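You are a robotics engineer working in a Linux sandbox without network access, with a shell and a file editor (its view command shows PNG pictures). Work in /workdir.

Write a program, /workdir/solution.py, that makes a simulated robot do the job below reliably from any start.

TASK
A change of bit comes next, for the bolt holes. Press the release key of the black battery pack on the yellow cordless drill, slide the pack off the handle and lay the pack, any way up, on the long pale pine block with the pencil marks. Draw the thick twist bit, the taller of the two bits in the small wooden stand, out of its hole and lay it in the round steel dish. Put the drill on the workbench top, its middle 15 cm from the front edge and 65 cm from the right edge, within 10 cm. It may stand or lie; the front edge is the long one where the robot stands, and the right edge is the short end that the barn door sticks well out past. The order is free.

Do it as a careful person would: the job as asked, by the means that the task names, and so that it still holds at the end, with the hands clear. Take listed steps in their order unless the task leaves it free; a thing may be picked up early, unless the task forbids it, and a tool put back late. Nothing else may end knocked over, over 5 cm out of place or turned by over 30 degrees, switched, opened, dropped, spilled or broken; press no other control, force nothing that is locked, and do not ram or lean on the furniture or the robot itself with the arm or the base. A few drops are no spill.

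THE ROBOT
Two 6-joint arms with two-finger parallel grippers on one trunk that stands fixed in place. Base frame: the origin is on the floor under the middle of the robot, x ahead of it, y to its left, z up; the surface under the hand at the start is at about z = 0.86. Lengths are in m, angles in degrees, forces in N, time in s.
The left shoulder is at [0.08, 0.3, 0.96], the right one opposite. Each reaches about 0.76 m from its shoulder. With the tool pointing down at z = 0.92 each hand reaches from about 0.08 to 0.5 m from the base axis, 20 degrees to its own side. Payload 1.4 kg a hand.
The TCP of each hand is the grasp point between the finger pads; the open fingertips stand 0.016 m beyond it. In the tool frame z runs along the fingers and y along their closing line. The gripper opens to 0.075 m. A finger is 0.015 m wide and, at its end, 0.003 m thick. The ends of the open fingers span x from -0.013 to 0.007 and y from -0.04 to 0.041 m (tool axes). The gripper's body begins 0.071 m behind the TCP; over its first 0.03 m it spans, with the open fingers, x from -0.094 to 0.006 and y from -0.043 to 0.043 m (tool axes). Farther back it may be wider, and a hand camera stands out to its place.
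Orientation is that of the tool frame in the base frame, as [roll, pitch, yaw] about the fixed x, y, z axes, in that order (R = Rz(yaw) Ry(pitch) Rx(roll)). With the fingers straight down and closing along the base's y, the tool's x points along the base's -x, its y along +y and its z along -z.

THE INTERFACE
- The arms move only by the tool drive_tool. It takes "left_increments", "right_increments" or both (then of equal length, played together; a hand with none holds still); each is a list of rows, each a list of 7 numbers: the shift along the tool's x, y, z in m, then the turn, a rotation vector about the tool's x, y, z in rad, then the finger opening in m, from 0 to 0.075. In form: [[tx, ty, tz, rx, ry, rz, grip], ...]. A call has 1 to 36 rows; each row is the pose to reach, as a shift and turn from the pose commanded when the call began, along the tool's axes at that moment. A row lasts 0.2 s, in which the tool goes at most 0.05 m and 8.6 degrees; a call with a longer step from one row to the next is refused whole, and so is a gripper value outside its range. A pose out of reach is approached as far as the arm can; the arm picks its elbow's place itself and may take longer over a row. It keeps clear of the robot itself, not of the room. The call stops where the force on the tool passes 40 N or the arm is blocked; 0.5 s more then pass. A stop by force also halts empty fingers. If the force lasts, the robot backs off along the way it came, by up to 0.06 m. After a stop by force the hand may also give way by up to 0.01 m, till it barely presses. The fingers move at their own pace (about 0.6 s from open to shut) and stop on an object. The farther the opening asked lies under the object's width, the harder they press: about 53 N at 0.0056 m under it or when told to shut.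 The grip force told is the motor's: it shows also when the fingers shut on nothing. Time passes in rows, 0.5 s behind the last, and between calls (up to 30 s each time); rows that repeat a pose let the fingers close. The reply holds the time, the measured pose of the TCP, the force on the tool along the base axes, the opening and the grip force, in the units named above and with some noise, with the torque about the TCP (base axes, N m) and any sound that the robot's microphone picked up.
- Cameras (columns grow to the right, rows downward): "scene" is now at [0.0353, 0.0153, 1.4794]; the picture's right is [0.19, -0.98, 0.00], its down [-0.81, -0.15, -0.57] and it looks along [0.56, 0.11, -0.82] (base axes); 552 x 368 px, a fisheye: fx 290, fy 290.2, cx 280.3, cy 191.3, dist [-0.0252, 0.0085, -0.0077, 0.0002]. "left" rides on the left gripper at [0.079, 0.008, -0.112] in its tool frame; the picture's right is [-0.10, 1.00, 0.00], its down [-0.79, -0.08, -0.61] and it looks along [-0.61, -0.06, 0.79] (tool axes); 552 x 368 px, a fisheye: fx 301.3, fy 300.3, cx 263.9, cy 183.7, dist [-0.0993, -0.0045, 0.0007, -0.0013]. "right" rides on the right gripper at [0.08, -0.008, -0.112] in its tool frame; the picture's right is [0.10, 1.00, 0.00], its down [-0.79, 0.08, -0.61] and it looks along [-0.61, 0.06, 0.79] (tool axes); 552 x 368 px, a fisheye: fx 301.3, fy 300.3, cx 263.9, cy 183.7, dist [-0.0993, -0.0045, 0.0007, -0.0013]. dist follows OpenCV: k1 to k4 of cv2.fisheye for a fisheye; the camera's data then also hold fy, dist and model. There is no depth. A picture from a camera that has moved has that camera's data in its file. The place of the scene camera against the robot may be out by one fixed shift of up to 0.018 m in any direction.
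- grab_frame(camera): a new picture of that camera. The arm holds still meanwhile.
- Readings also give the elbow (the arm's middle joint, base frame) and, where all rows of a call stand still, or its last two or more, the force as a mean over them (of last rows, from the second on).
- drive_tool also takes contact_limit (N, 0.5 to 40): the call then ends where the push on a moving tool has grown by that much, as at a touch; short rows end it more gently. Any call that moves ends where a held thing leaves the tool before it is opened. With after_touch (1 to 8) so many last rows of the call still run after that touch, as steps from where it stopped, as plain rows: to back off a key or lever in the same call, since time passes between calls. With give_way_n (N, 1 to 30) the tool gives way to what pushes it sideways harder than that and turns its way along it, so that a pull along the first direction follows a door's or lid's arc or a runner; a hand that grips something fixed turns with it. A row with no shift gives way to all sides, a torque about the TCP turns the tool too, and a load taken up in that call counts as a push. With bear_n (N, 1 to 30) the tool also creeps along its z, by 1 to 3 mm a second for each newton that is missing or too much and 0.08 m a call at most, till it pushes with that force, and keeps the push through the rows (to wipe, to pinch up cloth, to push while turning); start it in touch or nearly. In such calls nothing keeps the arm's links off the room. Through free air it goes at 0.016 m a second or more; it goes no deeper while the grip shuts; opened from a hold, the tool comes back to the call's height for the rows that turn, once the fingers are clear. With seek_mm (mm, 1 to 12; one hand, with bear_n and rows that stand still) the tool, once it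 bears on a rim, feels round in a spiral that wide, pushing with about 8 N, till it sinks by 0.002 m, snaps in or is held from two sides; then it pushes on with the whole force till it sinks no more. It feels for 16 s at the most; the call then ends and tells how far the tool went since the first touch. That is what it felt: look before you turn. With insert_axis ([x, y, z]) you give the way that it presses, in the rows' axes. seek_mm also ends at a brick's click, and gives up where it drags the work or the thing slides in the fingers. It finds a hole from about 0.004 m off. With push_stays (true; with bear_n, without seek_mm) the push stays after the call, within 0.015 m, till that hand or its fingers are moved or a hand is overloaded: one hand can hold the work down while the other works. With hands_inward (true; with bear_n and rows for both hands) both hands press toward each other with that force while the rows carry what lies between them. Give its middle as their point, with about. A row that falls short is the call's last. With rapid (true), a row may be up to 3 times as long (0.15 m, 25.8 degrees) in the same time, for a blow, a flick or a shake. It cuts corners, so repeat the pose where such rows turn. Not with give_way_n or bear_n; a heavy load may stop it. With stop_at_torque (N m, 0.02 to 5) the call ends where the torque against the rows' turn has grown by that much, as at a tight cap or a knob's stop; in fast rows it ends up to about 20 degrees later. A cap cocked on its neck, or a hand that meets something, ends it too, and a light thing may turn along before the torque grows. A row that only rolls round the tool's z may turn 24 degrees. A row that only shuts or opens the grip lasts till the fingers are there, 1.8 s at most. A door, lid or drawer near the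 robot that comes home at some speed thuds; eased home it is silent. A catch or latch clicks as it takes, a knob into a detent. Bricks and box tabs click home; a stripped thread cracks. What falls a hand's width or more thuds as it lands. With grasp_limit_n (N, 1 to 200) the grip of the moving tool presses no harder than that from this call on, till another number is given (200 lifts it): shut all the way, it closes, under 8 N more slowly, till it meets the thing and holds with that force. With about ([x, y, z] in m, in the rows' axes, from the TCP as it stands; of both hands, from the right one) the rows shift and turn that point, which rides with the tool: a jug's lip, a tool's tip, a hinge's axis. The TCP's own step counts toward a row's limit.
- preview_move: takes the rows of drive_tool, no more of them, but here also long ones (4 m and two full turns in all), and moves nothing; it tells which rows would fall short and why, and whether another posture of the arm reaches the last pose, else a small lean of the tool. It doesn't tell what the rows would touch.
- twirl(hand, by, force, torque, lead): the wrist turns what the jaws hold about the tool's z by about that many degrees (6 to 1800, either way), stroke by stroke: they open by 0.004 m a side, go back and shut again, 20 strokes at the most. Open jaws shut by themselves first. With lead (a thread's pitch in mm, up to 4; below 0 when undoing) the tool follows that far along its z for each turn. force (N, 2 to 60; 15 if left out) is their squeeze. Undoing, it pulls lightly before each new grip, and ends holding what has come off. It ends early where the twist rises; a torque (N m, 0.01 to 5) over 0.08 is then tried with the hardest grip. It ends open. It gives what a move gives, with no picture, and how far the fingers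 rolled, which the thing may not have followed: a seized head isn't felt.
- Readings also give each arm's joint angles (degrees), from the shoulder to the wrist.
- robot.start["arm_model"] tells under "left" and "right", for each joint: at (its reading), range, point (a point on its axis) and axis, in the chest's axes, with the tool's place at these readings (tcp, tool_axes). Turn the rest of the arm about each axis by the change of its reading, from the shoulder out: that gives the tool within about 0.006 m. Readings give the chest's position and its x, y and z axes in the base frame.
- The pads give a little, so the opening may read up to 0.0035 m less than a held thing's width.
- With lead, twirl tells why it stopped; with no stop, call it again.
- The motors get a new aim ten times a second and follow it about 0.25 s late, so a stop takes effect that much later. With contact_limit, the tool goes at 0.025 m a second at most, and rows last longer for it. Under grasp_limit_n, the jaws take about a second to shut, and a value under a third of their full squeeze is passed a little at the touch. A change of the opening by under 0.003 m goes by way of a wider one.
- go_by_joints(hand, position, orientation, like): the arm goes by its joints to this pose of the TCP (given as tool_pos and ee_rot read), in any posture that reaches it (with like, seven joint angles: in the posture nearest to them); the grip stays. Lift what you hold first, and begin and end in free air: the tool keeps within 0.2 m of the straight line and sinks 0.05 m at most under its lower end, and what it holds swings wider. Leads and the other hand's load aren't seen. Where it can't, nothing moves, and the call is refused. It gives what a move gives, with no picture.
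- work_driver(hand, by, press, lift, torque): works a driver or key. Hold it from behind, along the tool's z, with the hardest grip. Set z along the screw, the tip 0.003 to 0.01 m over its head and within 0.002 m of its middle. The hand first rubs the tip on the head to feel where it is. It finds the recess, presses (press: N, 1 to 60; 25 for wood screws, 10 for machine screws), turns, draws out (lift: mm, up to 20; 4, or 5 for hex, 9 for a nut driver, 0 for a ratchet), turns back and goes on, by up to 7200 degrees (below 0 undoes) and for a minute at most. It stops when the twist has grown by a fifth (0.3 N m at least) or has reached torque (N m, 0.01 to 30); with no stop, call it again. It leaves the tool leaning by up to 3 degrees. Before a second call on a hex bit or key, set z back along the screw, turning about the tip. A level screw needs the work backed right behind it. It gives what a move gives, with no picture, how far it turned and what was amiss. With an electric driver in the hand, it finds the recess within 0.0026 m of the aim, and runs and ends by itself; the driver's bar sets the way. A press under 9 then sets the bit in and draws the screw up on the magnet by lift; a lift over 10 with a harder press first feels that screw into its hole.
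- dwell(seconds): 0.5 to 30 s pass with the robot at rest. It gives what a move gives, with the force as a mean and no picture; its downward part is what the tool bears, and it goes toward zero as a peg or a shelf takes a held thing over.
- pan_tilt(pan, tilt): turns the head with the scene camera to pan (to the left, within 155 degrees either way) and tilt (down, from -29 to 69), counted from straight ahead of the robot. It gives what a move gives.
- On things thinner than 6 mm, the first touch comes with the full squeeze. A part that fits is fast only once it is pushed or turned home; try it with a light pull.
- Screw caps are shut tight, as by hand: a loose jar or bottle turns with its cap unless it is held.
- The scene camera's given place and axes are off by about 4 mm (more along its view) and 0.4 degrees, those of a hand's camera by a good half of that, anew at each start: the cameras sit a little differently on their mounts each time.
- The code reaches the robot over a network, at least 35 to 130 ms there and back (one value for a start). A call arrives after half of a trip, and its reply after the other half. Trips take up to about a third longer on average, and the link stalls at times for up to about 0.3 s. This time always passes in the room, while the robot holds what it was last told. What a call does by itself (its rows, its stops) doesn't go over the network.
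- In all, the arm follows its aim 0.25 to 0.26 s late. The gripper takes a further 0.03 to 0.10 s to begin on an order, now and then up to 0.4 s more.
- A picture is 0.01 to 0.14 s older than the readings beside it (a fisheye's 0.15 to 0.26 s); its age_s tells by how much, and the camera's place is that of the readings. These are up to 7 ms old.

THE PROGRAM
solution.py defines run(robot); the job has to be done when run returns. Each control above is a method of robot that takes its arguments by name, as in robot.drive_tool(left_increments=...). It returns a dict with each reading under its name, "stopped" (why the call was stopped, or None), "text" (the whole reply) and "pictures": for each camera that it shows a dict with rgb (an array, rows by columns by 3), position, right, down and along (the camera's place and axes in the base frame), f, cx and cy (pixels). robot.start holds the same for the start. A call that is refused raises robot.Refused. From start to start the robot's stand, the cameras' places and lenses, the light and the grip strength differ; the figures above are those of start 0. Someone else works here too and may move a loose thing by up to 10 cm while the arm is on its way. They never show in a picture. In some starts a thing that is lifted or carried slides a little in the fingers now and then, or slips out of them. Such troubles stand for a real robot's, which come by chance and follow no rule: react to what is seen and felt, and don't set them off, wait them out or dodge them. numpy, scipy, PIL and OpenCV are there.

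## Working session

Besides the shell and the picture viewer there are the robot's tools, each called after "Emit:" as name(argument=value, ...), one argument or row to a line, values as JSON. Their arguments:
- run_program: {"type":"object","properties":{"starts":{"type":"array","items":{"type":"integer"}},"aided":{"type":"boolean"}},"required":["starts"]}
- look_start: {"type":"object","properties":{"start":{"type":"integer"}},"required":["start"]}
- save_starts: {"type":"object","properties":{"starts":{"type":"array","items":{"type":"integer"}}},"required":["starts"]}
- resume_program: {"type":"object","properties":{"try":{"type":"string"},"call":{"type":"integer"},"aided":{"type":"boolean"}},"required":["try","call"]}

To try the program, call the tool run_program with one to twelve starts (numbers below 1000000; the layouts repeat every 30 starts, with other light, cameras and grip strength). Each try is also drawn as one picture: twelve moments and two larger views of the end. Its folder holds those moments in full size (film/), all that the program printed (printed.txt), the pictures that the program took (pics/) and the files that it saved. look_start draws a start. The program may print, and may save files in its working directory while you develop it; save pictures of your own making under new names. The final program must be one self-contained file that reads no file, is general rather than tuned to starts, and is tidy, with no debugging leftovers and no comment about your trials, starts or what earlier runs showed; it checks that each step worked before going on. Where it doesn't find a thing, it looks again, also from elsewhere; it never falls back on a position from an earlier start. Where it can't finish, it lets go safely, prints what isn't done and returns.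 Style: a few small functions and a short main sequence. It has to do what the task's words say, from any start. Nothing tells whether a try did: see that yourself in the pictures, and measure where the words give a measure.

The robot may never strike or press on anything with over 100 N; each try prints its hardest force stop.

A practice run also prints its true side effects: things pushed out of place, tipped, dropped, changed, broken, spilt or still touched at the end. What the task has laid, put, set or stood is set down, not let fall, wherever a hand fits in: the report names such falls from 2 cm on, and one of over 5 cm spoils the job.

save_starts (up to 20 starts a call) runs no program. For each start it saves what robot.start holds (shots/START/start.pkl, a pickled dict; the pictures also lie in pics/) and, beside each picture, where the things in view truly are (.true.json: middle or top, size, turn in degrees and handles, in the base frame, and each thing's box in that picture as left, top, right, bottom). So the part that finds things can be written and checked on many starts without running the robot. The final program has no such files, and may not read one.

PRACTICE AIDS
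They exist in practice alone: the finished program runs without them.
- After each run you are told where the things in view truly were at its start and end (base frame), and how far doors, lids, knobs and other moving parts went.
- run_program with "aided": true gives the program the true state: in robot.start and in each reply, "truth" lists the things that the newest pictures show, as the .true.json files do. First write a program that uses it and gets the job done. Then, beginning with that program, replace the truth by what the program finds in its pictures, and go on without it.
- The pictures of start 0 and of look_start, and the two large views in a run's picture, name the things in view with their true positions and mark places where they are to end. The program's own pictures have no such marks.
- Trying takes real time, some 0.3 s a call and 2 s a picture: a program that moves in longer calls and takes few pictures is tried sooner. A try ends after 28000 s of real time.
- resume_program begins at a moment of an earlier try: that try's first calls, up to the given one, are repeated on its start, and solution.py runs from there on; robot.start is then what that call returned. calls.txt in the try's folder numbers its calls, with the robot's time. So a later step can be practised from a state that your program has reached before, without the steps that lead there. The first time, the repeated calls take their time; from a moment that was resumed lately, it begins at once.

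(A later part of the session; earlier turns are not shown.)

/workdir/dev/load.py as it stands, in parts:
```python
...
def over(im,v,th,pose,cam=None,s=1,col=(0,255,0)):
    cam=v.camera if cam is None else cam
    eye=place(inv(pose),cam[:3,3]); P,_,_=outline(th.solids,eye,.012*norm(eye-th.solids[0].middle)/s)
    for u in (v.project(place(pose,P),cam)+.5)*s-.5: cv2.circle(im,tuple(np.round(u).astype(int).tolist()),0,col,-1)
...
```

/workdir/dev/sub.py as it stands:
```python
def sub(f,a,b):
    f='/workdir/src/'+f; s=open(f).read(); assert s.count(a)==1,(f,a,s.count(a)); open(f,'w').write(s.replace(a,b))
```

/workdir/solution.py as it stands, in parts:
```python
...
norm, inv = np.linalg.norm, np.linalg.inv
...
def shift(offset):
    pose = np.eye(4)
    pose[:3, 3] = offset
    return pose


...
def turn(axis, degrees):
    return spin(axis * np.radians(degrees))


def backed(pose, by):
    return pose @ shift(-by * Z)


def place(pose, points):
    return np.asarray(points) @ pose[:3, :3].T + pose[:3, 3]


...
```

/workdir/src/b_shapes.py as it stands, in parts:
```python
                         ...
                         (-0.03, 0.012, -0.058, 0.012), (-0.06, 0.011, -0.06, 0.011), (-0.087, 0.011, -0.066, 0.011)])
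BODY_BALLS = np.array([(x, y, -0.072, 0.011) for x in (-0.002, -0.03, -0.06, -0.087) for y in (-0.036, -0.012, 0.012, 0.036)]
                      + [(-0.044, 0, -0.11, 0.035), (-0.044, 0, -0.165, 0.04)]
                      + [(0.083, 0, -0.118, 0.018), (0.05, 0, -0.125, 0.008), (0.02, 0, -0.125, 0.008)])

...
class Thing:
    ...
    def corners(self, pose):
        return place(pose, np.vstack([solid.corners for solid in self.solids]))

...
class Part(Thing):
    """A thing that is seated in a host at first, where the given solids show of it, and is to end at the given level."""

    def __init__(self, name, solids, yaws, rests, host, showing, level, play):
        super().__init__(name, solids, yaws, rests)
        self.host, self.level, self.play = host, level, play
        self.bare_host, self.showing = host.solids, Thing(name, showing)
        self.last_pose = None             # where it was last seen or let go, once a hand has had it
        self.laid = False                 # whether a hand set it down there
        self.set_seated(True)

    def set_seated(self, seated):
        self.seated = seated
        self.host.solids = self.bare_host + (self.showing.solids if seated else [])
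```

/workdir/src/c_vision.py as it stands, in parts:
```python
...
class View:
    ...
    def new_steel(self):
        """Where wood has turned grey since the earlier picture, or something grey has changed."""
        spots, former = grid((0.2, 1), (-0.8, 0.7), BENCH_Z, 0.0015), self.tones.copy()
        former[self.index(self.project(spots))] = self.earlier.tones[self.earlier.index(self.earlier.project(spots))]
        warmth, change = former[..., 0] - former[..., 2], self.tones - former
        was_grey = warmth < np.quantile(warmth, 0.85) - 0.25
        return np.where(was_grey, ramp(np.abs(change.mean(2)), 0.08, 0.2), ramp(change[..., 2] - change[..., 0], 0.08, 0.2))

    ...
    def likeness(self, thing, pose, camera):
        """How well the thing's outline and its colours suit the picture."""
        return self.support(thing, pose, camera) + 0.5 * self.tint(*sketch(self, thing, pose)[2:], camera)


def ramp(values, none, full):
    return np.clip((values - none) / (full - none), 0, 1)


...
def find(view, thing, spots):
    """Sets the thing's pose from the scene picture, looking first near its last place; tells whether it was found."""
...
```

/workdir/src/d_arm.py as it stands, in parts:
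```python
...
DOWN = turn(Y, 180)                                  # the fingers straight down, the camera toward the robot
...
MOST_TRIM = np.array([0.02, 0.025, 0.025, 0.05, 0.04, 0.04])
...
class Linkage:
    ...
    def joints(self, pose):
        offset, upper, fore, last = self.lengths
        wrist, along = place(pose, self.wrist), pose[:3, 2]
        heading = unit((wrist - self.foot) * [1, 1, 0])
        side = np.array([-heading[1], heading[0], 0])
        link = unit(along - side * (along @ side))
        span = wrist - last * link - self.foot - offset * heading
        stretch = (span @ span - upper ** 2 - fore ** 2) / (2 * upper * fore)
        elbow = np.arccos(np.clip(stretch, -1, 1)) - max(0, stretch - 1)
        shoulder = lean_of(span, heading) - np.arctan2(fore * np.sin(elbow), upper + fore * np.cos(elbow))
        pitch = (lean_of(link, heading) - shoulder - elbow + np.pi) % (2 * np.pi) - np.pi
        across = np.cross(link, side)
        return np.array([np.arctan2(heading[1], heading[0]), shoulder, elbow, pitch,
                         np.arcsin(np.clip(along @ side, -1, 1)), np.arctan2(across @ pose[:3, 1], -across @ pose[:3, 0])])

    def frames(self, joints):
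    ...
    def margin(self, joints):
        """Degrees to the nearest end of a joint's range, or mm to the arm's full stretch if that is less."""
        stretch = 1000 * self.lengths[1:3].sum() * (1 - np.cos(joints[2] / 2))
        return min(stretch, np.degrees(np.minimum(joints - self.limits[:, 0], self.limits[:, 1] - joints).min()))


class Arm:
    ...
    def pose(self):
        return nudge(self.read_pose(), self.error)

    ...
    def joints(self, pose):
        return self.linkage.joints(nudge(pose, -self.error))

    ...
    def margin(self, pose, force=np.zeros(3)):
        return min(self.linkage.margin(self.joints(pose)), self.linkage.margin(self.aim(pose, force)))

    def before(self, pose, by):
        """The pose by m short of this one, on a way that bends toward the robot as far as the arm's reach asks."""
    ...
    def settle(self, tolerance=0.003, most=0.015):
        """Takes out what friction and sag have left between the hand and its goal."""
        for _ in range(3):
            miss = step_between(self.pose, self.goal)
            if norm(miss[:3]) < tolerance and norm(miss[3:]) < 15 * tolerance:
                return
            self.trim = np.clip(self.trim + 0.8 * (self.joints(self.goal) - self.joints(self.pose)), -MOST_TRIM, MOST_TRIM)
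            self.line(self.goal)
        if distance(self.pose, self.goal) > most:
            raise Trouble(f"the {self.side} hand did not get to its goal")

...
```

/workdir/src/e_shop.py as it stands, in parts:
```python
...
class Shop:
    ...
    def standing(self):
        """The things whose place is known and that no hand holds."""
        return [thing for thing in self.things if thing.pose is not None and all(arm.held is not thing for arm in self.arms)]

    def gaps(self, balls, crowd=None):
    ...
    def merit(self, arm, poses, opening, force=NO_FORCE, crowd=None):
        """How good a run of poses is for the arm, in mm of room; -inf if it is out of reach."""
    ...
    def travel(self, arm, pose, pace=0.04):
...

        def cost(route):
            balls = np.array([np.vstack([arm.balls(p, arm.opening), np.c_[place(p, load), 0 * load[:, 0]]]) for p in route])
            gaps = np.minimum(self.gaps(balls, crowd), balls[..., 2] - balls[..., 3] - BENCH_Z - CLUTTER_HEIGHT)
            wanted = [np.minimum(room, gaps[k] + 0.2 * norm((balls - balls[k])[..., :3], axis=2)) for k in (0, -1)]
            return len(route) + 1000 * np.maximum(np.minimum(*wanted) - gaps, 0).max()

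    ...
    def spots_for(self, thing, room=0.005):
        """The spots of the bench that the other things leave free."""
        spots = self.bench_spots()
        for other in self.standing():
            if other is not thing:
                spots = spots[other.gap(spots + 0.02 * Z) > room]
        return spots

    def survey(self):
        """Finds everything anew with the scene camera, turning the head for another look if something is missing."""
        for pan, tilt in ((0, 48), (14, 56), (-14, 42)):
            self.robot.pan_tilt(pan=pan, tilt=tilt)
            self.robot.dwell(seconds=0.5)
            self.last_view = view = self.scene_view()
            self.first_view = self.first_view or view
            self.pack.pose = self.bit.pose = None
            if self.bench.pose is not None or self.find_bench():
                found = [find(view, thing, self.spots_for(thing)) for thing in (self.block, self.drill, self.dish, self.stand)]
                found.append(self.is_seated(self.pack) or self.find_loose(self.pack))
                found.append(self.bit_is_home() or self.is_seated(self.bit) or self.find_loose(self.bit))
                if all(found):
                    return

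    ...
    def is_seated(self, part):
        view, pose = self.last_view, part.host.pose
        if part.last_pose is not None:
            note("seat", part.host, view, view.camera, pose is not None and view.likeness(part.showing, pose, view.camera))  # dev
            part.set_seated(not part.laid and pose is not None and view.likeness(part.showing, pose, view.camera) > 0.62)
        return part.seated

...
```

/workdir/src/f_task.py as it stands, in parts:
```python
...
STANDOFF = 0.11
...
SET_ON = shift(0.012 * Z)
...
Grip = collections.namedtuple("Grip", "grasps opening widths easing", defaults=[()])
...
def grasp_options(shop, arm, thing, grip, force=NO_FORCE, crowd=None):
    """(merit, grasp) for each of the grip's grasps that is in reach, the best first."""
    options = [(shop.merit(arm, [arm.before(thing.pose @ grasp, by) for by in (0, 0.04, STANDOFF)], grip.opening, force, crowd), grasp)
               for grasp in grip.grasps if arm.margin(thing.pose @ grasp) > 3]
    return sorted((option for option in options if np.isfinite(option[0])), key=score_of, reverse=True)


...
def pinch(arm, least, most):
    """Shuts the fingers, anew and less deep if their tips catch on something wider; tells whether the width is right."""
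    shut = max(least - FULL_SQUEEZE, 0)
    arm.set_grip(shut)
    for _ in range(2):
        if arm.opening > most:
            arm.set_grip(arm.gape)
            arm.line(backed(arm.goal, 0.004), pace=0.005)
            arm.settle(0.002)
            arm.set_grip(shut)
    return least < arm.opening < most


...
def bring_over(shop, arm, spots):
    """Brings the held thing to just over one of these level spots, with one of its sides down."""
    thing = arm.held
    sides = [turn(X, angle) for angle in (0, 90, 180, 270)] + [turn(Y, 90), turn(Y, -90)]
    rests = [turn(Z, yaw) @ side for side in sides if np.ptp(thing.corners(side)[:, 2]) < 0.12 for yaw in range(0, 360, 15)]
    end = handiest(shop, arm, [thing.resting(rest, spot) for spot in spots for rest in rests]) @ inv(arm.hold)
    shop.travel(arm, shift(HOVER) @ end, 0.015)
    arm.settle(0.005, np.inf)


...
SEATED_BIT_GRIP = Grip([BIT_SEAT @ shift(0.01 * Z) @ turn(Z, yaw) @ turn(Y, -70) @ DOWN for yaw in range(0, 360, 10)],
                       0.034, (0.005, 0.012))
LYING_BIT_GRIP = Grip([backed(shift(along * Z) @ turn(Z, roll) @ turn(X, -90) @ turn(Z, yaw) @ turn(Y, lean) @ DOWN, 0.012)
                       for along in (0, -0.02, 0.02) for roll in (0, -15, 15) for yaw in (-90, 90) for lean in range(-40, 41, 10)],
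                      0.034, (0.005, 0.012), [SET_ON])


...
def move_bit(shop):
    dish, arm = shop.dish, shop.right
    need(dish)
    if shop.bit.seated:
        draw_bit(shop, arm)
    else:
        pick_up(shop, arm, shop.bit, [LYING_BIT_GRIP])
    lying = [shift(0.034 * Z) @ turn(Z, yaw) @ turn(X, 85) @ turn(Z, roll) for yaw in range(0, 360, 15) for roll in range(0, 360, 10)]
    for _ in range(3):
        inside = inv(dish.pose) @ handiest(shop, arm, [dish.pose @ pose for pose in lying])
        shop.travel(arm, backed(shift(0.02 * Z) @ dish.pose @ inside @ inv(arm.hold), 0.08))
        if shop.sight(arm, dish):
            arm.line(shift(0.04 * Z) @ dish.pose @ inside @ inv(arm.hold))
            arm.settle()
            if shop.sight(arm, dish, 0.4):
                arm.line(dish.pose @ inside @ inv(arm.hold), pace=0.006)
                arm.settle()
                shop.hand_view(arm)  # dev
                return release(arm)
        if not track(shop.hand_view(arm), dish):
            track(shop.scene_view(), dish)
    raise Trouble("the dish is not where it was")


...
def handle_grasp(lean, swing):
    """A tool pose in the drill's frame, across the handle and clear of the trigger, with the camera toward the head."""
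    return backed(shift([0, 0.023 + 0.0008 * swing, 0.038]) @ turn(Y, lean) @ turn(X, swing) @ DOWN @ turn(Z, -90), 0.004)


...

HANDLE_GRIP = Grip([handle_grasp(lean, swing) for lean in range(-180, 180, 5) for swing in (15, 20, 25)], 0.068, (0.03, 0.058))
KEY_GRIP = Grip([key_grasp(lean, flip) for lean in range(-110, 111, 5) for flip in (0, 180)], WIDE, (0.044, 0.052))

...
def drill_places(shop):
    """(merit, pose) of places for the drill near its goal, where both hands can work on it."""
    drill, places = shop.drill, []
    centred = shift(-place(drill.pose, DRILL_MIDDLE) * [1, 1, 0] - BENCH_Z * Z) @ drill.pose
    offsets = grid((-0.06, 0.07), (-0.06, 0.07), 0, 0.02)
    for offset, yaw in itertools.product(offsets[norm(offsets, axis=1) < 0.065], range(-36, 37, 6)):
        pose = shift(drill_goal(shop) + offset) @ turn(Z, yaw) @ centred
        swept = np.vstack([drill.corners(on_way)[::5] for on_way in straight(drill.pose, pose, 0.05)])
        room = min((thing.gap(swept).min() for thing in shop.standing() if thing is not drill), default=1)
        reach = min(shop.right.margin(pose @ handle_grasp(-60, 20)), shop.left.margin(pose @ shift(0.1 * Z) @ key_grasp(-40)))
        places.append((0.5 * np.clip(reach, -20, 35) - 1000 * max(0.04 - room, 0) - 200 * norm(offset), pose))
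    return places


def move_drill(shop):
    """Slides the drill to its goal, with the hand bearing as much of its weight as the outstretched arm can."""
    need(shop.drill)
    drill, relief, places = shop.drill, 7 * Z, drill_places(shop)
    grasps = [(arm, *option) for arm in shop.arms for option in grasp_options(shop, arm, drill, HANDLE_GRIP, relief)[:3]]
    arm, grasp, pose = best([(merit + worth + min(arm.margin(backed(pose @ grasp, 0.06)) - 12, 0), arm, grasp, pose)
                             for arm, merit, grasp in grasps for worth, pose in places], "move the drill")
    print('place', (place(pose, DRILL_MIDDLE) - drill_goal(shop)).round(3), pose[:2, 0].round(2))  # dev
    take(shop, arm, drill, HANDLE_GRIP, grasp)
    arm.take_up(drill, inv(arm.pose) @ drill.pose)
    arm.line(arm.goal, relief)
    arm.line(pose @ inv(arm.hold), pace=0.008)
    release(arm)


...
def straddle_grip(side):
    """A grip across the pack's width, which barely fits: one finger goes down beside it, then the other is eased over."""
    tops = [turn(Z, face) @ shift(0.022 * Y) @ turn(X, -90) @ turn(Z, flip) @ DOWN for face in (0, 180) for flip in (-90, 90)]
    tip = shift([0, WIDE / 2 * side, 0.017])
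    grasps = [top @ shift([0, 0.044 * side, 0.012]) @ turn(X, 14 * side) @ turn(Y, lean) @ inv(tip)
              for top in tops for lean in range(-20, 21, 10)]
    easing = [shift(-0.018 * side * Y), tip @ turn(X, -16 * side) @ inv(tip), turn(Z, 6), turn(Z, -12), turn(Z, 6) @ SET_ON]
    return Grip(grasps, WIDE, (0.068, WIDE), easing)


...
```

```bash
cd /workdir && cat src/c_vision.py; awk 'length>120{c[FILENAME]++} END{for(f in c)print f,c[f]}' src/[a-f]*.py; which black ruff yapf autopep8 flake8 pyflakes pylint
```

```text
# ---------------------------------------------------------------- pictures

FIXED = np.zeros(6)                                  # a play is the spread of the nudges that a pose may need
ON_BENCH = np.array([0.004, 0.004, 0, 0, 0, 0.03])
HAND_PLAY = np.array([0.01, 0.01, 0.01, 0.045, 0.045, 0.045])
LOOSE_PLAY = np.array([0.008, 0.008, 0.008, 0.12, 0.12, 0.12])
ROD_PLAY = np.array([0.008, 0.008, 0.014, 0.12, 0.12, 0])
NO_EVIDENCE = 0.27                                   # the support that speaks neither for nor against an outline


class View:
    """One picture with its camera, prepared for matching outlines."""

    DIRECTIONS = 12

    def __init__(self, picture, play=FIXED, earlier=None):
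        self.picture, self.play, self.earlier, self.maps = picture, play, earlier, {}
        self.camera = shift(picture["position"])
        self.camera[:3, :3] = np.column_stack([picture["right"], picture["down"], picture["along"]])
        self.tones = cv2.GaussianBlur(np.log(picture["rgb"].astype(np.float32) + 20), (0, 0), 0.9)
        across, down = cv2.Sobel(self.tones, -1, 1, 0), cv2.Sobel(self.tones, -1, 0, 1)
        slopes = np.dstack([(across ** 2 - down ** 2).sum(2), 2 * (across * down).sum(2)])
        self.slopes = cv2.GaussianBlur(slopes, (0, 0), 0.6)
        self.grain = np.median(norm(self.slopes, axis=2))
        rows, columns = np.indices(self.tones.shape[:2])
        self.hidden = (np.hypot(columns - picture["cx"], rows - picture["cy"]) > 0.95 * picture["f"]).astype(np.uint8)
        self.hidden[[0, 1, -2, -1]] = self.hidden[:, [0, 1, -2, -1]] = 1

    def project(self, points, camera=None):
        """The pixels of points, through the fisheye lens."""
        local = place(inv(self.camera if camera is None else camera), points).astype(np.float32)
        aside = np.hypot(local[..., 0], local[..., 1]) + 1e-9
        angle = np.arctan2(aside, local[..., 2])
        lens = self.picture
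        radius = angle * np.polyval(np.float32([*lens["dist"][::-1], 1]), np.minimum(angle, 1.4) ** 2)
        scale, centre = np.float32([lens["f"], lens["fy"]]), np.float32([lens["cx"], lens["cy"]])
        return local[..., :2] * (radius / aside)[..., None] * scale + centre

    def index(self, pixels):
        height, width = self.hidden.shape
        return (np.clip(pixels[..., 1] + 0.5, 0, height - 1).astype(int),
                np.clip(pixels[..., 0] + 0.5, 0, width - 1).astype(int))

    def hide(self, corners):
        """Leaves out what a convex body with these corners covers."""
        pixels = self.project((corners[:, None] + corners[None]).reshape(-1, 3) / 2)
        hull = cv2.convexHull(pixels.round().astype(np.int32))
        cv2.fillConvexPoly(self.hidden, hull, 1)
        cv2.polylines(self.hidden, [hull], True, 1, 9)

    def hide_balls(self, balls):
        """Leaves out what these balls cover, with some room to spare."""
        ranges = norm(balls[:, :3] - self.camera[:3, 3], axis=1)
        radii = self.picture["f"] * np.arcsin(np.minimum((1.2 * balls[:, 3] + 0.006) / ranges, 1))
        for pixel, radius in zip(self.project(balls[:, :3]), radii):
            cv2.circle(self.hidden, (int(pixel[0]), int(pixel[1])), int(radius), 1, -1)

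    def facing(self, points, normals, camera=None):
        """The angles in the picture of an outline's normals."""
        way = self.project(points + 0.002 * normals, camera) - self.project(points, camera)
        return np.arctan2(way[..., 1], way[..., 0])

    def contrast(self, slopes, angle):
        """How strong an edge is, in units of the grain, counting only one that faces this angle."""
        size = norm(slopes, axis=-1) + 1e-9
        agreement = (slopes[..., 0] * np.cos(2 * angle) + slopes[..., 1] * np.sin(2 * angle)) / size
        return np.sqrt(size / self.grain), np.maximum(agreement, 0) ** 3

    def edge_maps(self, reach):
        """For each direction, how near (0 to 1) each pixel is to an edge, out to reach pixels."""
        disc = cv2.getStructuringElement(cv2.MORPH_ELLIPSE, (reach + 1, reach + 1))
        for k in range(self.DIRECTIONS):
            size, agreement = self.contrast(self.slopes, k * np.pi / self.DIRECTIONS)
            near = cv2.GaussianBlur(cv2.dilate(np.float32(agreement * size / (size + 5)), disc), (0, 0), 0.5 * reach)
            yield np.where(self.hidden, near.mean(), near)

    def match(self, points, angles, reach):
        """The mean nearness to edges for each of many placings of one outline."""
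        if reach not in self.maps:
            self.maps[reach] = np.array(list(self.edge_maps(reach)))
        direction = np.round(angles * self.DIRECTIONS / np.pi).astype(int) % self.DIRECTIONS
        return self.maps[reach][(direction, *self.index(self.project(points)))].mean(-1)

    def nearest_edges(self, camera, points, normals, reach):
        """For outline points: how many pixels outward the likeliest edge lies, and how sure (0 to 1) it is."""
        steps = np.linspace(-3 * reach, 3 * reach, int(max(6 * reach, 20)) + 1)
        pixel = norm(points - camera[:3, 3], axis=1, keepdims=True) / self.picture["f"]
        lines = self.project(points[:, None] + (normals * pixel)[:, None] * steps[:, None], camera)
        slopes = cv2.remap(self.slopes, lines, None, cv2.INTER_CUBIC)
        size, agreement = self.contrast(slopes, self.facing(points, normals, camera)[:, None])
        peak = (size >= np.roll(size, 1, 1)) & (size > np.roll(size, -1, 1)) & (self.hidden[self.index(lines)] == 0)
        weight = peak * agreement * size ** 2 / (size ** 2 + 9) * np.exp(-0.5 * (steps / reach) ** 2)
        return steps[weight.argmax(1)], weight.max(1)

    def in_sight(self, thing, pose, camera):
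        points, normals = thing.borders(pose, camera[:3, 3])
        seen = self.hidden[self.index(self.project(points, camera))] == 0
        return points[seen], normals[seen]

    def support(self, thing, pose, camera):
        """The share of the thing's outline that the picture confirms."""
        points, normals = thing.borders(pose, camera[:3, 3])
        if not len(points):
            return 0.0
        hidden = self.hidden[self.index(self.project(points, camera))]
        return np.where(hidden, NO_EVIDENCE, self.nearest_edges(camera, points, normals, 2)[1]).mean()

    def colours(self):
        """How well (0 to 1) each pixel suits each of COLOURS, judged against the bench's own colour."""
        index = self.index(self.project(grid((0.25, 0.9), (-0.6, 0.6), BENCH_Z)))
        tones = self.tones[index][self.hidden[index] == 0]
        warmth = tones[:, 0] - tones[:, 2]
        relative = self.tones - np.median(tones[warmth >= np.median(warmth)], axis=0)
        bright, warm = relative.mean(2), relative[..., 0] - relative[..., 2]
        nearby = cv2.medianBlur(np.uint8(np.clip(100 + 100 * bright, 0, 255)), 51) / 100 - 1
        grey = ramp(warm, -0.15, -0.35)
        suits = {"yellow": ramp(warm, 0.05, 0.3), "dark": grey * ramp(bright, -0.1, -0.4), "steel": grey, "wood": 1 - grey,
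                 "pale": (1 - grey) * ramp(bright - nearby, 0, 0.25), "shade": ramp(bright, 0.1, -0.2),
                 "new": grey if self.earlier is None else self.new_steel(), "any": 0.5}
        return np.array([np.where(self.hidden, 0.3, suits[colour]) for colour in COLOURS])

    def new_steel(self):
        """Where wood has turned grey since the earlier picture, or something grey has changed."""
        spots, former = grid((0.2, 1), (-0.8, 0.7), BENCH_Z, 0.0015), self.tones.copy()
        former[self.index(self.project(spots))] = self.earlier.tones[self.earlier.index(self.earlier.project(spots))]
        warmth, change = former[..., 0] - former[..., 2], self.tones - former
        was_grey = warmth < np.quantile(warmth, 0.85) - 0.25
        return np.where(was_grey, ramp(np.abs(change.mean(2)), 0.08, 0.2), ramp(change[..., 2] - change[..., 0], 0.08, 0.2))

    def fullness(self, thing, pose):
        """How long the thing looks, as a share of its length when seen from the side."""
        corners, sight = thing.corners(pose), unit(pose[:3, 3] - self.camera[:3, 3])
        spans = corners[:, None] - corners[None]
        return norm(np.cross(spans, sight), axis=2).max() / norm(spans, axis=2).max()

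    def roughness(self, points):
        """How strong the edges are at these points, in units of the grain."""
        return np.sqrt(norm(self.slopes[self.index(self.project(points))], axis=-1) / self.grain)

    def tint(self, inner, colours, camera=None):
        return self.colours[(colours, *self.index(self.project(inner, camera)))].mean(-1)

    def likeness(self, thing, pose, camera):
        """How well the thing's outline and its colours suit the picture."""
        return self.support(thing, pose, camera) + 0.5 * self.tint(*sketch(self, thing, pose)[2:], camera)


def ramp(values, none, full):
    return np.clip((values - none) / (full - none), 0, 1)


def pixel_rates(view, camera, points, normals, pivot):
    """How many pixels outward outline points go for each part of a nudge about the pivot."""
    scale = view.picture["f"] / norm(points - camera[:3, 3], axis=1, keepdims=True)
    return np.hstack([normals, np.cross(points - pivot[:3, 3], normals)]) * scale


def align(view, mount, guesses, reaches, start=0):
    """Fits the camera and things to the picture's edges, looking less and less far (reaches, in pixels) for them.

    The camera rides on the pose mount, which may be off by the view's play; guesses lists (thing, pose, play).
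    Gives the mount's nudge, the camera and the things' poses.
    """
    spreads = np.concatenate([view.play] + [guess[2] for guess in guesses])
    steps = np.zeros((len(guesses) + 1, 6))
    steps[0] = start
    for reach in (*reaches, None):
        true_mount = nudge(mount, steps[0])
        camera = true_mount @ inv(mount) @ view.camera
        poses = [nudge(guess[1], step) for guess, step in zip(guesses, steps[1:])]
        if reach is None:
            return steps[0], camera, poses
        matrix, pull = np.eye(len(spreads)), -steps.ravel() / np.maximum(spreads, 1e-9)
        for k, (guess, pose) in enumerate(zip(guesses, poses), 1):
            points, normals = view.in_sight(guess[0], pose, camera)
            if len(points):
                offsets, weights = view.nearest_edges(camera, points, normals, reach)
                rates = np.zeros((len(points), len(spreads)))
                rates[:, :6] = -pixel_rates(view, camera, points, normals, true_mount)
                rates[:, 6 * k:6 * k + 6] = pixel_rates(view, camera, points, normals, pose)
                weighted = (rates * spreads).T * weights / reach ** 2
                matrix += weighted @ (rates * spreads)
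                pull += weighted @ offsets
        steps += (np.linalg.solve(matrix, pull) * spreads).reshape(-1, 6)


def evolve(rate, play):
    """Searches widely for the nudge that rate(nudges, reach) scores highest."""
    tries = rng.normal(size=(3000, 6))
    for reach in [10] * 6 + [4] * 6:
        scores = rate(tries * play, reach) - 0.001 * (tries ** 2).sum(1)
        fittest = tries[np.argsort(-scores)[:70]]
        a, b, c = fittest[rng.integers(len(fittest), size=(3, 400))]
        tries = np.vstack([fittest, a + rng.uniform(0.1, 0.7, (400, 1)) * (b - c)])
    return fittest[0] * play


def nudged(points, pivot, steps):
    """The points after each of many nudges about the pivot."""
    return (points - pivot[:3, 3]) @ Rotation.from_rotvec(-steps[:, 3:]).as_matrix() + pivot[:3, 3] + steps[:, None, :3]


def rough_nudge(view, mount, things):
    """About the nudge of the camera's mount that lays the things' outlines on edges."""
    borders = [thing.borders(thing.pose, view.camera[:3, 3]) for thing in things]
    points, normals = (np.vstack(column) for column in zip(*borders))
    angles = view.facing(points, normals)
    return -evolve(lambda steps, reach: view.match(nudged(points, mount, steps), angles, reach), view.play)


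def refit(near, far, part, play):
    """The pose, resting at the same level as its known one, at which a part best suits a near and a far picture."""
    def in_base(steps):
        steps = (steps.reshape(-1, 2, 3) @ part.pose[:3, :3].T).reshape(-1, 6)
        steps[:, 2] += corners[:, 2].min() - nudged(corners, part.pose, steps)[..., 2].min(1)
        return steps

    def rate(view, drawing, steps, reach):
        points, normals, inner, colours = drawing
        return (view.match(nudged(points, part.pose, in_base(steps)), view.facing(points, normals), reach)
                + 0.5 * view.tint(nudged(inner, part.pose, in_base(steps)), colours))

    corners, close, distant = part.corners(part.pose), sketch(near, part, part.pose), sketch(far, part, part.pose)
    step = evolve(lambda steps, reach: rate(near, close, steps, reach) + 0.5 * rate(far, distant, steps, 3), play)
    guess = part, nudge(part.pose, in_base(step)[0]), 0.3 * LOOSE_PLAY
    return align(near, near.camera, [guess], np.geomspace(4, 1.3, 6))[2][0]


def sketch(view, thing, pose):
    """A coarse outline in the base frame: points, normals, a point inside each, and the colour that is due there."""
    eye = place(inv(pose), view.camera[:3, 3])
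    points, normals, numbers = outline(thing.solids, eye, 0.06 * np.ptp(thing.corners(np.eye(4)), axis=0).max())
    inner = 0.7 * points + 0.3 * np.array([solid.middle for solid in thing.solids])[numbers]
    colours = np.array([COLOURS.index(solid.colour) for solid in thing.solids])[numbers]
    return place(pose, points), normals @ pose[:3, :3].T, place(pose, inner), colours


def best_placing(view, thing, rest, spots, reach):
    """The score and pose of the thing, turned as rest, on the spot where it fits best."""
    pose = thing.resting(rest, spots.mean(0))
    points, normals, inner, colours = sketch(view, thing, pose)
    moves = (spots - spots.mean(0))[:, None]
    scores = view.match(points + moves, view.facing(points, normals), reach) + 0.5 * view.tint(inner + moves, colours)
    return scores.max(), shift(moves[scores.argmax(), 0]) @ pose


def search(view, thing, rest, spots, yaws):
    """The likeness and pose of the thing where it fits best on the spots, resting as rest."""
    away, first = norm(spots.mean(0) - view.camera[:3, 3]), thing.solids[0]
    reach = int(np.clip(1.5 / away, 2, 8))
    likely = cv2.dilate(cv2.blur(view.colours[COLOURS.index(first.colour)], (3, 3)), np.ones((7, 7))) > 0.28
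    spots = spots[likely[view.index(view.project(spots + place(thing.resting(rest, 0 * Z), first.middle)))]]
    patches = np.floor(spots / [0.3 * away, 0.3 * away, 0.01]) @ [1e4, 1e2, 1]
    rough = [best_placing(view, thing, turn(Z, yaw) @ rest, spots[patches == patch], reach)
             for patch in np.unique(patches) for yaw in yaws]
    polished = [polish(view, thing, pose, reach + 1) for _, pose in sorted(rough, key=score_of, reverse=True)[:6]]
    return max(polished, key=score_of, default=(0.0, None))


def polish(view, thing, pose, reach):
    """The likeness and pose of the thing, once it is drawn to the edges within reach pixels."""
    _, camera, (pose,) = align(view, view.camera, [(thing, pose, 5 * ON_BENCH)], np.geomspace(reach, 1.3, reach + 2))
    return view.likeness(thing, pose, camera), pose


def search_nearby(view, thing):
    """The likeness and pose of the thing at its known place, or at one nearby where it fits clearly better."""
    rest = shift(-thing.pose[:3, 3]) @ thing.pose
    spots = grid((-0.12, 0.125), (-0.12, 0.125), 0)
    spots = spots[norm(spots, axis=1) < 0.125] + thing.pose[:3, 3] - thing.resting(rest, 0 * Z)[:3, 3]
    here = polish(view, thing, thing.pose, 3)
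    elsewhere = search(view, thing, rest, spots, range(-40, 41, 10) if len(thing.yaws) > 1 else [0])
    return elsewhere if score_of(elsewhere) > score_of(here) + 0.06 else here


def find(view, thing, spots):
    """Sets the thing's pose from the scene picture, looking first near its last place; tells whether it was found."""
    found = [(0.5, None)] + ([] if thing.pose is None else [search_nearby(view, thing)])
    for rest in thing.rests:
        if max(map(score_of, found)) < 0.64:
            likeness, pose = search(view, thing, rest, spots, thing.yaws)
            if pose is not None and view.support(thing, pose, view.camera) > NO_EVIDENCE:
                found.append((likeness - 0.1 * (rest is not thing.rests[0] or thing.pose is not None), pose))
    thing.pose = max(found, key=score_of)[1]
    note("find", thing, view, view.camera, max(found, key=score_of)[0])  # dev
    return thing.pose is not None


def track(view, thing):
    """Follows the thing if it is seen to have been moved; tells whether it has."""
    likeness, pose = search_nearby(view, thing)
    note("track", thing, view, view.camera, view.likeness(thing, thing.pose, view.camera), likeness, distance(pose, thing.pose))  # dev
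    if distance(pose, thing.pose) > 0.02 and likeness > max(view.likeness(thing, thing.pose, view.camera) + 0.12, 0.55):
        thing.pose = pose
    return thing.pose is pose


def grid(xs, ys, z, spacing=0.01):
    return np.stack(np.meshgrid(np.arange(*xs, spacing), np.arange(*ys, spacing), z), -1).reshape(-1, 3)


src/d_arm.py 2
src/f_task.py 13
src/b_shapes.py 2
src/c_vision.py 3
src/e_shop.py 5which: no black in (/usr/local/sbin:/usr/local/bin:/usr/sbin:/usr/bin:/sbin:/bin)
which: no ruff in (/usr/local/sbin:/usr/local/bin:/usr/sbin:/usr/bin:/sbin:/bin)
which: no yapf in (/usr/local/sbin:/usr/local/bin:/usr/sbin:/usr/bin:/sbin:/bin)
which: no autopep8 in (/usr/local/sbin:/usr/local/bin:/usr/sbin:/usr/bin:/sbin:/bin)
which: no flake8 in (/usr/local/sbin:/usr/local/bin:/usr/sbin:/usr/bin:/sbin:/bin)
which: no pyflakes in (/usr/local/sbin:/usr/local/bin:/usr/sbin:/usr/bin:/sbin:/bin)
which: no pylint in (/usr/local/sbin:/usr/local/bin:/usr/sbin:/usr/bin:/sbin:/bin)
```

```bash
cd /workdir && cp -r src dev/src_033 && awk 'length>120 && !/# dev$/{print FILENAME":"FNR": "length}' src/[a-f]*.py | tr '\n' ' '; cat dev/sub.py
```

```text
src/b_shapes.py:130: 125 src/b_shapes.py:191: 121 src/c_vision.py:118: 123 src/c_vision.py:129: 124 src/d_arm.py:44: 123 src/d_arm.py:193: 123 src/e_shop.py:27: 125 src/e_shop.py:60: 124 src/e_shop.py:121: 127 src/e_shop.py:154: 121 src/f_task.py:29: 135 src/f_task.py:56: 121 src/f_task.py:94: 124 src/f_task.py:118: 123 src/f_task.py:119: 131 src/f_task.py:142: 134 src/f_task.py:163: 122 src/f_task.py:171: 127 src/f_task.py:192: 126 src/f_task.py:201: 121 src/f_task.py:222: 122 src/f_task.py:223: 126 src/f_task.py:227: 124 def sub(f,a,b):
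    f='/workdir/src/'+f; s=open(f).read(); assert s.count(a)==1,(f,a,s.count(a)); open(f,'w').write(s.replace(a,b))
```

```bash
cd /workdir/dev && cat > e60.py <<'EOF'
from sub import sub
sub('b_shapes.py','''BODY_BALLS = np.array([(x, y, -0.072, 0.011) for x in (-0.002, -0.03, -0.06, -0.087) for y in (-0.036, -0.012, 0.012, 0.036)]
''','''BODY_BALLS = np.array([(x, y, -0.072, 0.011)
                       for x in (-0.002, -0.03, -0.06, -0.087) for y in (-0.036, -0.012, 0.012, 0.036)]
''')
sub('b_shapes.py','"""A thing that is seated in a host at first, where the given solids show of it, and is to end at the given level."""',
 '"""A thing that starts seated in a host, where the given solids show of it, and is to end at the given level."""')
sub('c_vision.py','''        suits = {"yellow": ramp(warm, 0.05, 0.3), "dark": grey * ramp(bright, -0.1, -0.4), "steel": grey, "wood": 1 - grey,
                 "pale": (1 - grey) * ramp(bright - nearby, 0, 0.25), "shade": ramp(bright, 0.1, -0.2),
                 "new": grey if self.earlier is None else self.new_steel(), "any": 0.5}
''','''        suits = {"yellow": ramp(warm, 0.05, 0.3), "dark": grey * ramp(bright, -0.1, -0.4), "steel": grey,
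                 "wood": 1 - grey, "pale": (1 - grey) * ramp(bright - nearby, 0, 0.25), "any": 0.5,
                 "shade": ramp(bright, 0.1, -0.2), "new": grey if self.earlier is None else self.new_steel()}
''')
sub('c_vision.py','''        return np.where(was_grey, ramp(np.abs(change.mean(2)), 0.08, 0.2), ramp(change[..., 2] - change[..., 0], 0.08, 0.2))
''','''        return ramp(np.where(was_grey, np.abs(change.mean(2)), change[..., 2] - change[..., 0]), 0.08, 0.2)
''')
sub('d_arm.py','''        return np.array([np.arctan2(heading[1], heading[0]), shoulder, elbow, pitch,
                         np.arcsin(np.clip(along @ side, -1, 1)), np.arctan2(across @ pose[:3, 1], -across @ pose[:3, 0])])
''','''        yaw, roll = np.arcsin(np.clip(along @ side, -1, 1)), np.arctan2(across @ pose[:3, 1], -across @ pose[:3, 0])
        return np.array([np.arctan2(heading[1], heading[0]), shoulder, elbow, pitch, yaw, roll])
''')
sub('d_arm.py','''            self.trim = np.clip(self.trim + 0.8 * (self.joints(self.goal) - self.joints(self.pose)), -MOST_TRIM, MOST_TRIM)
''','''            lag = self.joints(self.goal) - self.joints(self.pose)
            self.trim = np.clip(self.trim + 0.8 * lag, -MOST_TRIM, MOST_TRIM)
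''')
sub('e_shop.py','''        return [thing for thing in self.things if thing.pose is not None and all(arm.held is not thing for arm in self.arms)]
''','''        held = [arm.held for arm in self.arms]
        return [thing for thing in self.things if thing.pose is not None and thing not in held]
''')
sub('e_shop.py','''        def cost(route):
            balls = np.array([np.vstack([arm.balls(p, arm.opening), np.c_[place(p, load), 0 * load[:, 0]]]) for p in route])
''','''        def cost(route):
            balls = np.array([np.vstack([arm.balls(on_way, arm.opening), np.c_[place(on_way, load), 0 * load[:, 0]]])
                              for on_way in route])
''')
sub('e_shop.py','''                found = [find(view, thing, self.spots_for(thing)) for thing in (self.block, self.drill, self.dish, self.stand)]
''','''                found = [find(view, thing, self.spots_for(thing))
                         for thing in (self.block, self.drill, self.dish, self.stand)]
''')
sub('e_shop.py','''            part.set_seated(not part.laid and pose is not None and view.likeness(part.showing, pose, view.camera) > 0.62)
''','''            shows = pose is not None and view.likeness(part.showing, pose, view.camera) > 0.62
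            part.set_seated(shows and not part.laid)
''')
sub('f_task.py','''    options = [(shop.merit(arm, [arm.before(thing.pose @ grasp, by) for by in (0, 0.04, STANDOFF)], grip.opening, force, crowd), grasp)
               for grasp in grip.grasps if arm.margin(thing.pose @ grasp) > 3]
''','''    def merit(pose):
        return shop.merit(arm, [arm.before(pose, by) for by in (0, 0.04, STANDOFF)], grip.opening, force, crowd)

    options = [(merit(thing.pose @ grasp), grasp) for grasp in grip.grasps if arm.margin(thing.pose @ grasp) > 3]
''')
sub('f_task.py','"""Shuts the fingers, anew and less deep if their tips catch on something wider; tells whether the width is right."""',
 '"""Shuts the fingers, anew and less deep if their tips catch on something wider; tells if the width is right."""')
sub('f_task.py','''    rests = [turn(Z, yaw) @ side for side in sides if np.ptp(thing.corners(side)[:, 2]) < 0.12 for yaw in range(0, 360, 15)]
''','''    rests = [turn(Z, yaw) @ side
             for side in sides if np.ptp(thing.corners(side)[:, 2]) < 0.12 for yaw in range(0, 360, 15)]
''')
sub('f_task.py','''LYING_BIT_GRIP = Grip([backed(shift(along * Z) @ turn(Z, roll) @ turn(X, -90) @ turn(Z, yaw) @ turn(Y, lean) @ DOWN, 0.012)
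                       for along in (0, -0.02, 0.02) for roll in (0, -15, 15) for yaw in (-90, 90) for lean in range(-40, 41, 10)],
                      0.034, (0.005, 0.012), [SET_ON])
''','''LYING_BIT_GRIP = SEATED_BIT_GRIP._replace(easing=[SET_ON], grasps=[
    backed(shift(along * Z) @ turn(Z, roll) @ turn(X, -90) @ turn(Z, yaw) @ turn(Y, lean) @ DOWN, 0.012)
    for along in (0, -0.02, 0.02) for roll in (0, -15, 15) for yaw in (-90, 90) for lean in range(-40, 41, 10)])
IN_DISH = [shift(0.034 * Z) @ turn(Z, yaw) @ turn(X, 85) @ turn(Z, roll)
           for yaw in range(0, 360, 15) for roll in range(0, 360, 10)]
''')
sub('f_task.py','''    lying = [shift(0.034 * Z) @ turn(Z, yaw) @ turn(X, 85) @ turn(Z, roll) for yaw in range(0, 360, 15) for roll in range(0, 360, 10)]
''','')
sub('f_task.py','for pose in lying]','for pose in IN_DISH]')
sub('f_task.py','''    return backed(shift([0, 0.023 + 0.0008 * swing, 0.038]) @ turn(Y, lean) @ turn(X, swing) @ DOWN @ turn(Z, -90), 0.004)
''','''    handle = shift([0, 0.023 + 0.0008 * swing, 0.038])
    return backed(handle @ turn(Y, lean) @ turn(X, swing) @ DOWN @ turn(Z, -90), 0.004)
''')
sub('f_task.py','''for swing in (15, 20, 25)], 0.068, (0.03, 0.058))''','''for swing in (15, 20, 25)],
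                   0.068, (0.03, 0.058))''')
sub('f_task.py','''        reach = min(shop.right.margin(pose @ handle_grasp(-60, 20)), shop.left''','''        reach = min(shop.right.margin(pose @ handle_grasp(-60, 20)),
                    shop.left''')
sub('f_task.py','''    grasps = [(arm, *option) for arm in shop.arms for option in''','''    grasps = [(arm, *option)
              for arm in shop.arms for option in''')
sub('f_task.py','''    """A grip across the pack's width, which barely fits: one finger goes down beside it, then the other is eased over."""
    tops = [turn(Z, face) @ shift(0.022 * Y) @ turn(X, -90) @ turn(Z, flip) @ DOWN for face''','''    """A grip across the pack's width, which barely fits: one finger goes down beside it, the other is eased over."""
    tops = [turn(Z, face) @ shift(0.022 * Y) @ turn(X, -90) @ turn(Z, flip) @ DOWN
            for face''')
sub('f_task.py','''    easing = [shift(-0.018 * side * Y), tip @ turn(X, -16 * side) @ inv(tip), turn(Z, 6), turn(Z, -12), turn(Z, 6) @ SET_ON]
''','''    wriggle = [turn(Z, 6), turn(Z, -12), turn(Z, 6) @ SET_ON]
    easing = [shift(-0.018 * side * Y), tip @ turn(X, -16 * side) @ inv(tip), *wriggle]
''')
EOF
python3 e60.py && cd .. && awk 'length>120 && !/# dev$/{print FILENAME":"FNR": "length}' src/[a-f]*.py; dev/mk.sh; tail -1 solution.py; cat dev/sum.sh
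```

```text
DEV.update(dict())
#!/bin/bash
# sum.sh RUN : scores of finds/tracks/sights per start
for d in /workdir/runs/$(printf %03d $1)_start*; do python3 - $d <<'P'
import sys,re,collections
D=collections.defaultdict(list); ev=[]
for l in open(sys.argv[1]+'/trace.txt'):
    m=re.match(r'\[\d+\] (\w+) ([a-z ]+?) (?:\[.*?\] \[.*?\] )?\s*([\d.]+)(?: ([\d.]+) ([\d.]+))?',l)
    if m:
        k=m[1][:2]+'.'+m[2].split()[-1]
        D[k].append(float(m[3]) if m[1]!='track' else (float(m[4])-float(m[3]))*(float(m[5])>.02))
    if l.startswith('dish filled'): D['fill'].append(float(l.split()[-1]))
    if l.startswith('best'): D['best'].append(float(l.split()[-1])/100)
    if '!' in l and not re.search(r"! \['heard: (click|pop)'\]",l): ev.append(l.split()[0]+' '+l[l.index('!'):].strip()[:90])
print(sys.argv[1].split('start')[1],*(f"{k}={100*(max(v) if k[:2] in('tr','se') or k=='fill' else min(v)):.0f}" for k,v in D.items() if k not in('fi.bench','fi.dish')),*ev)
P
done
```

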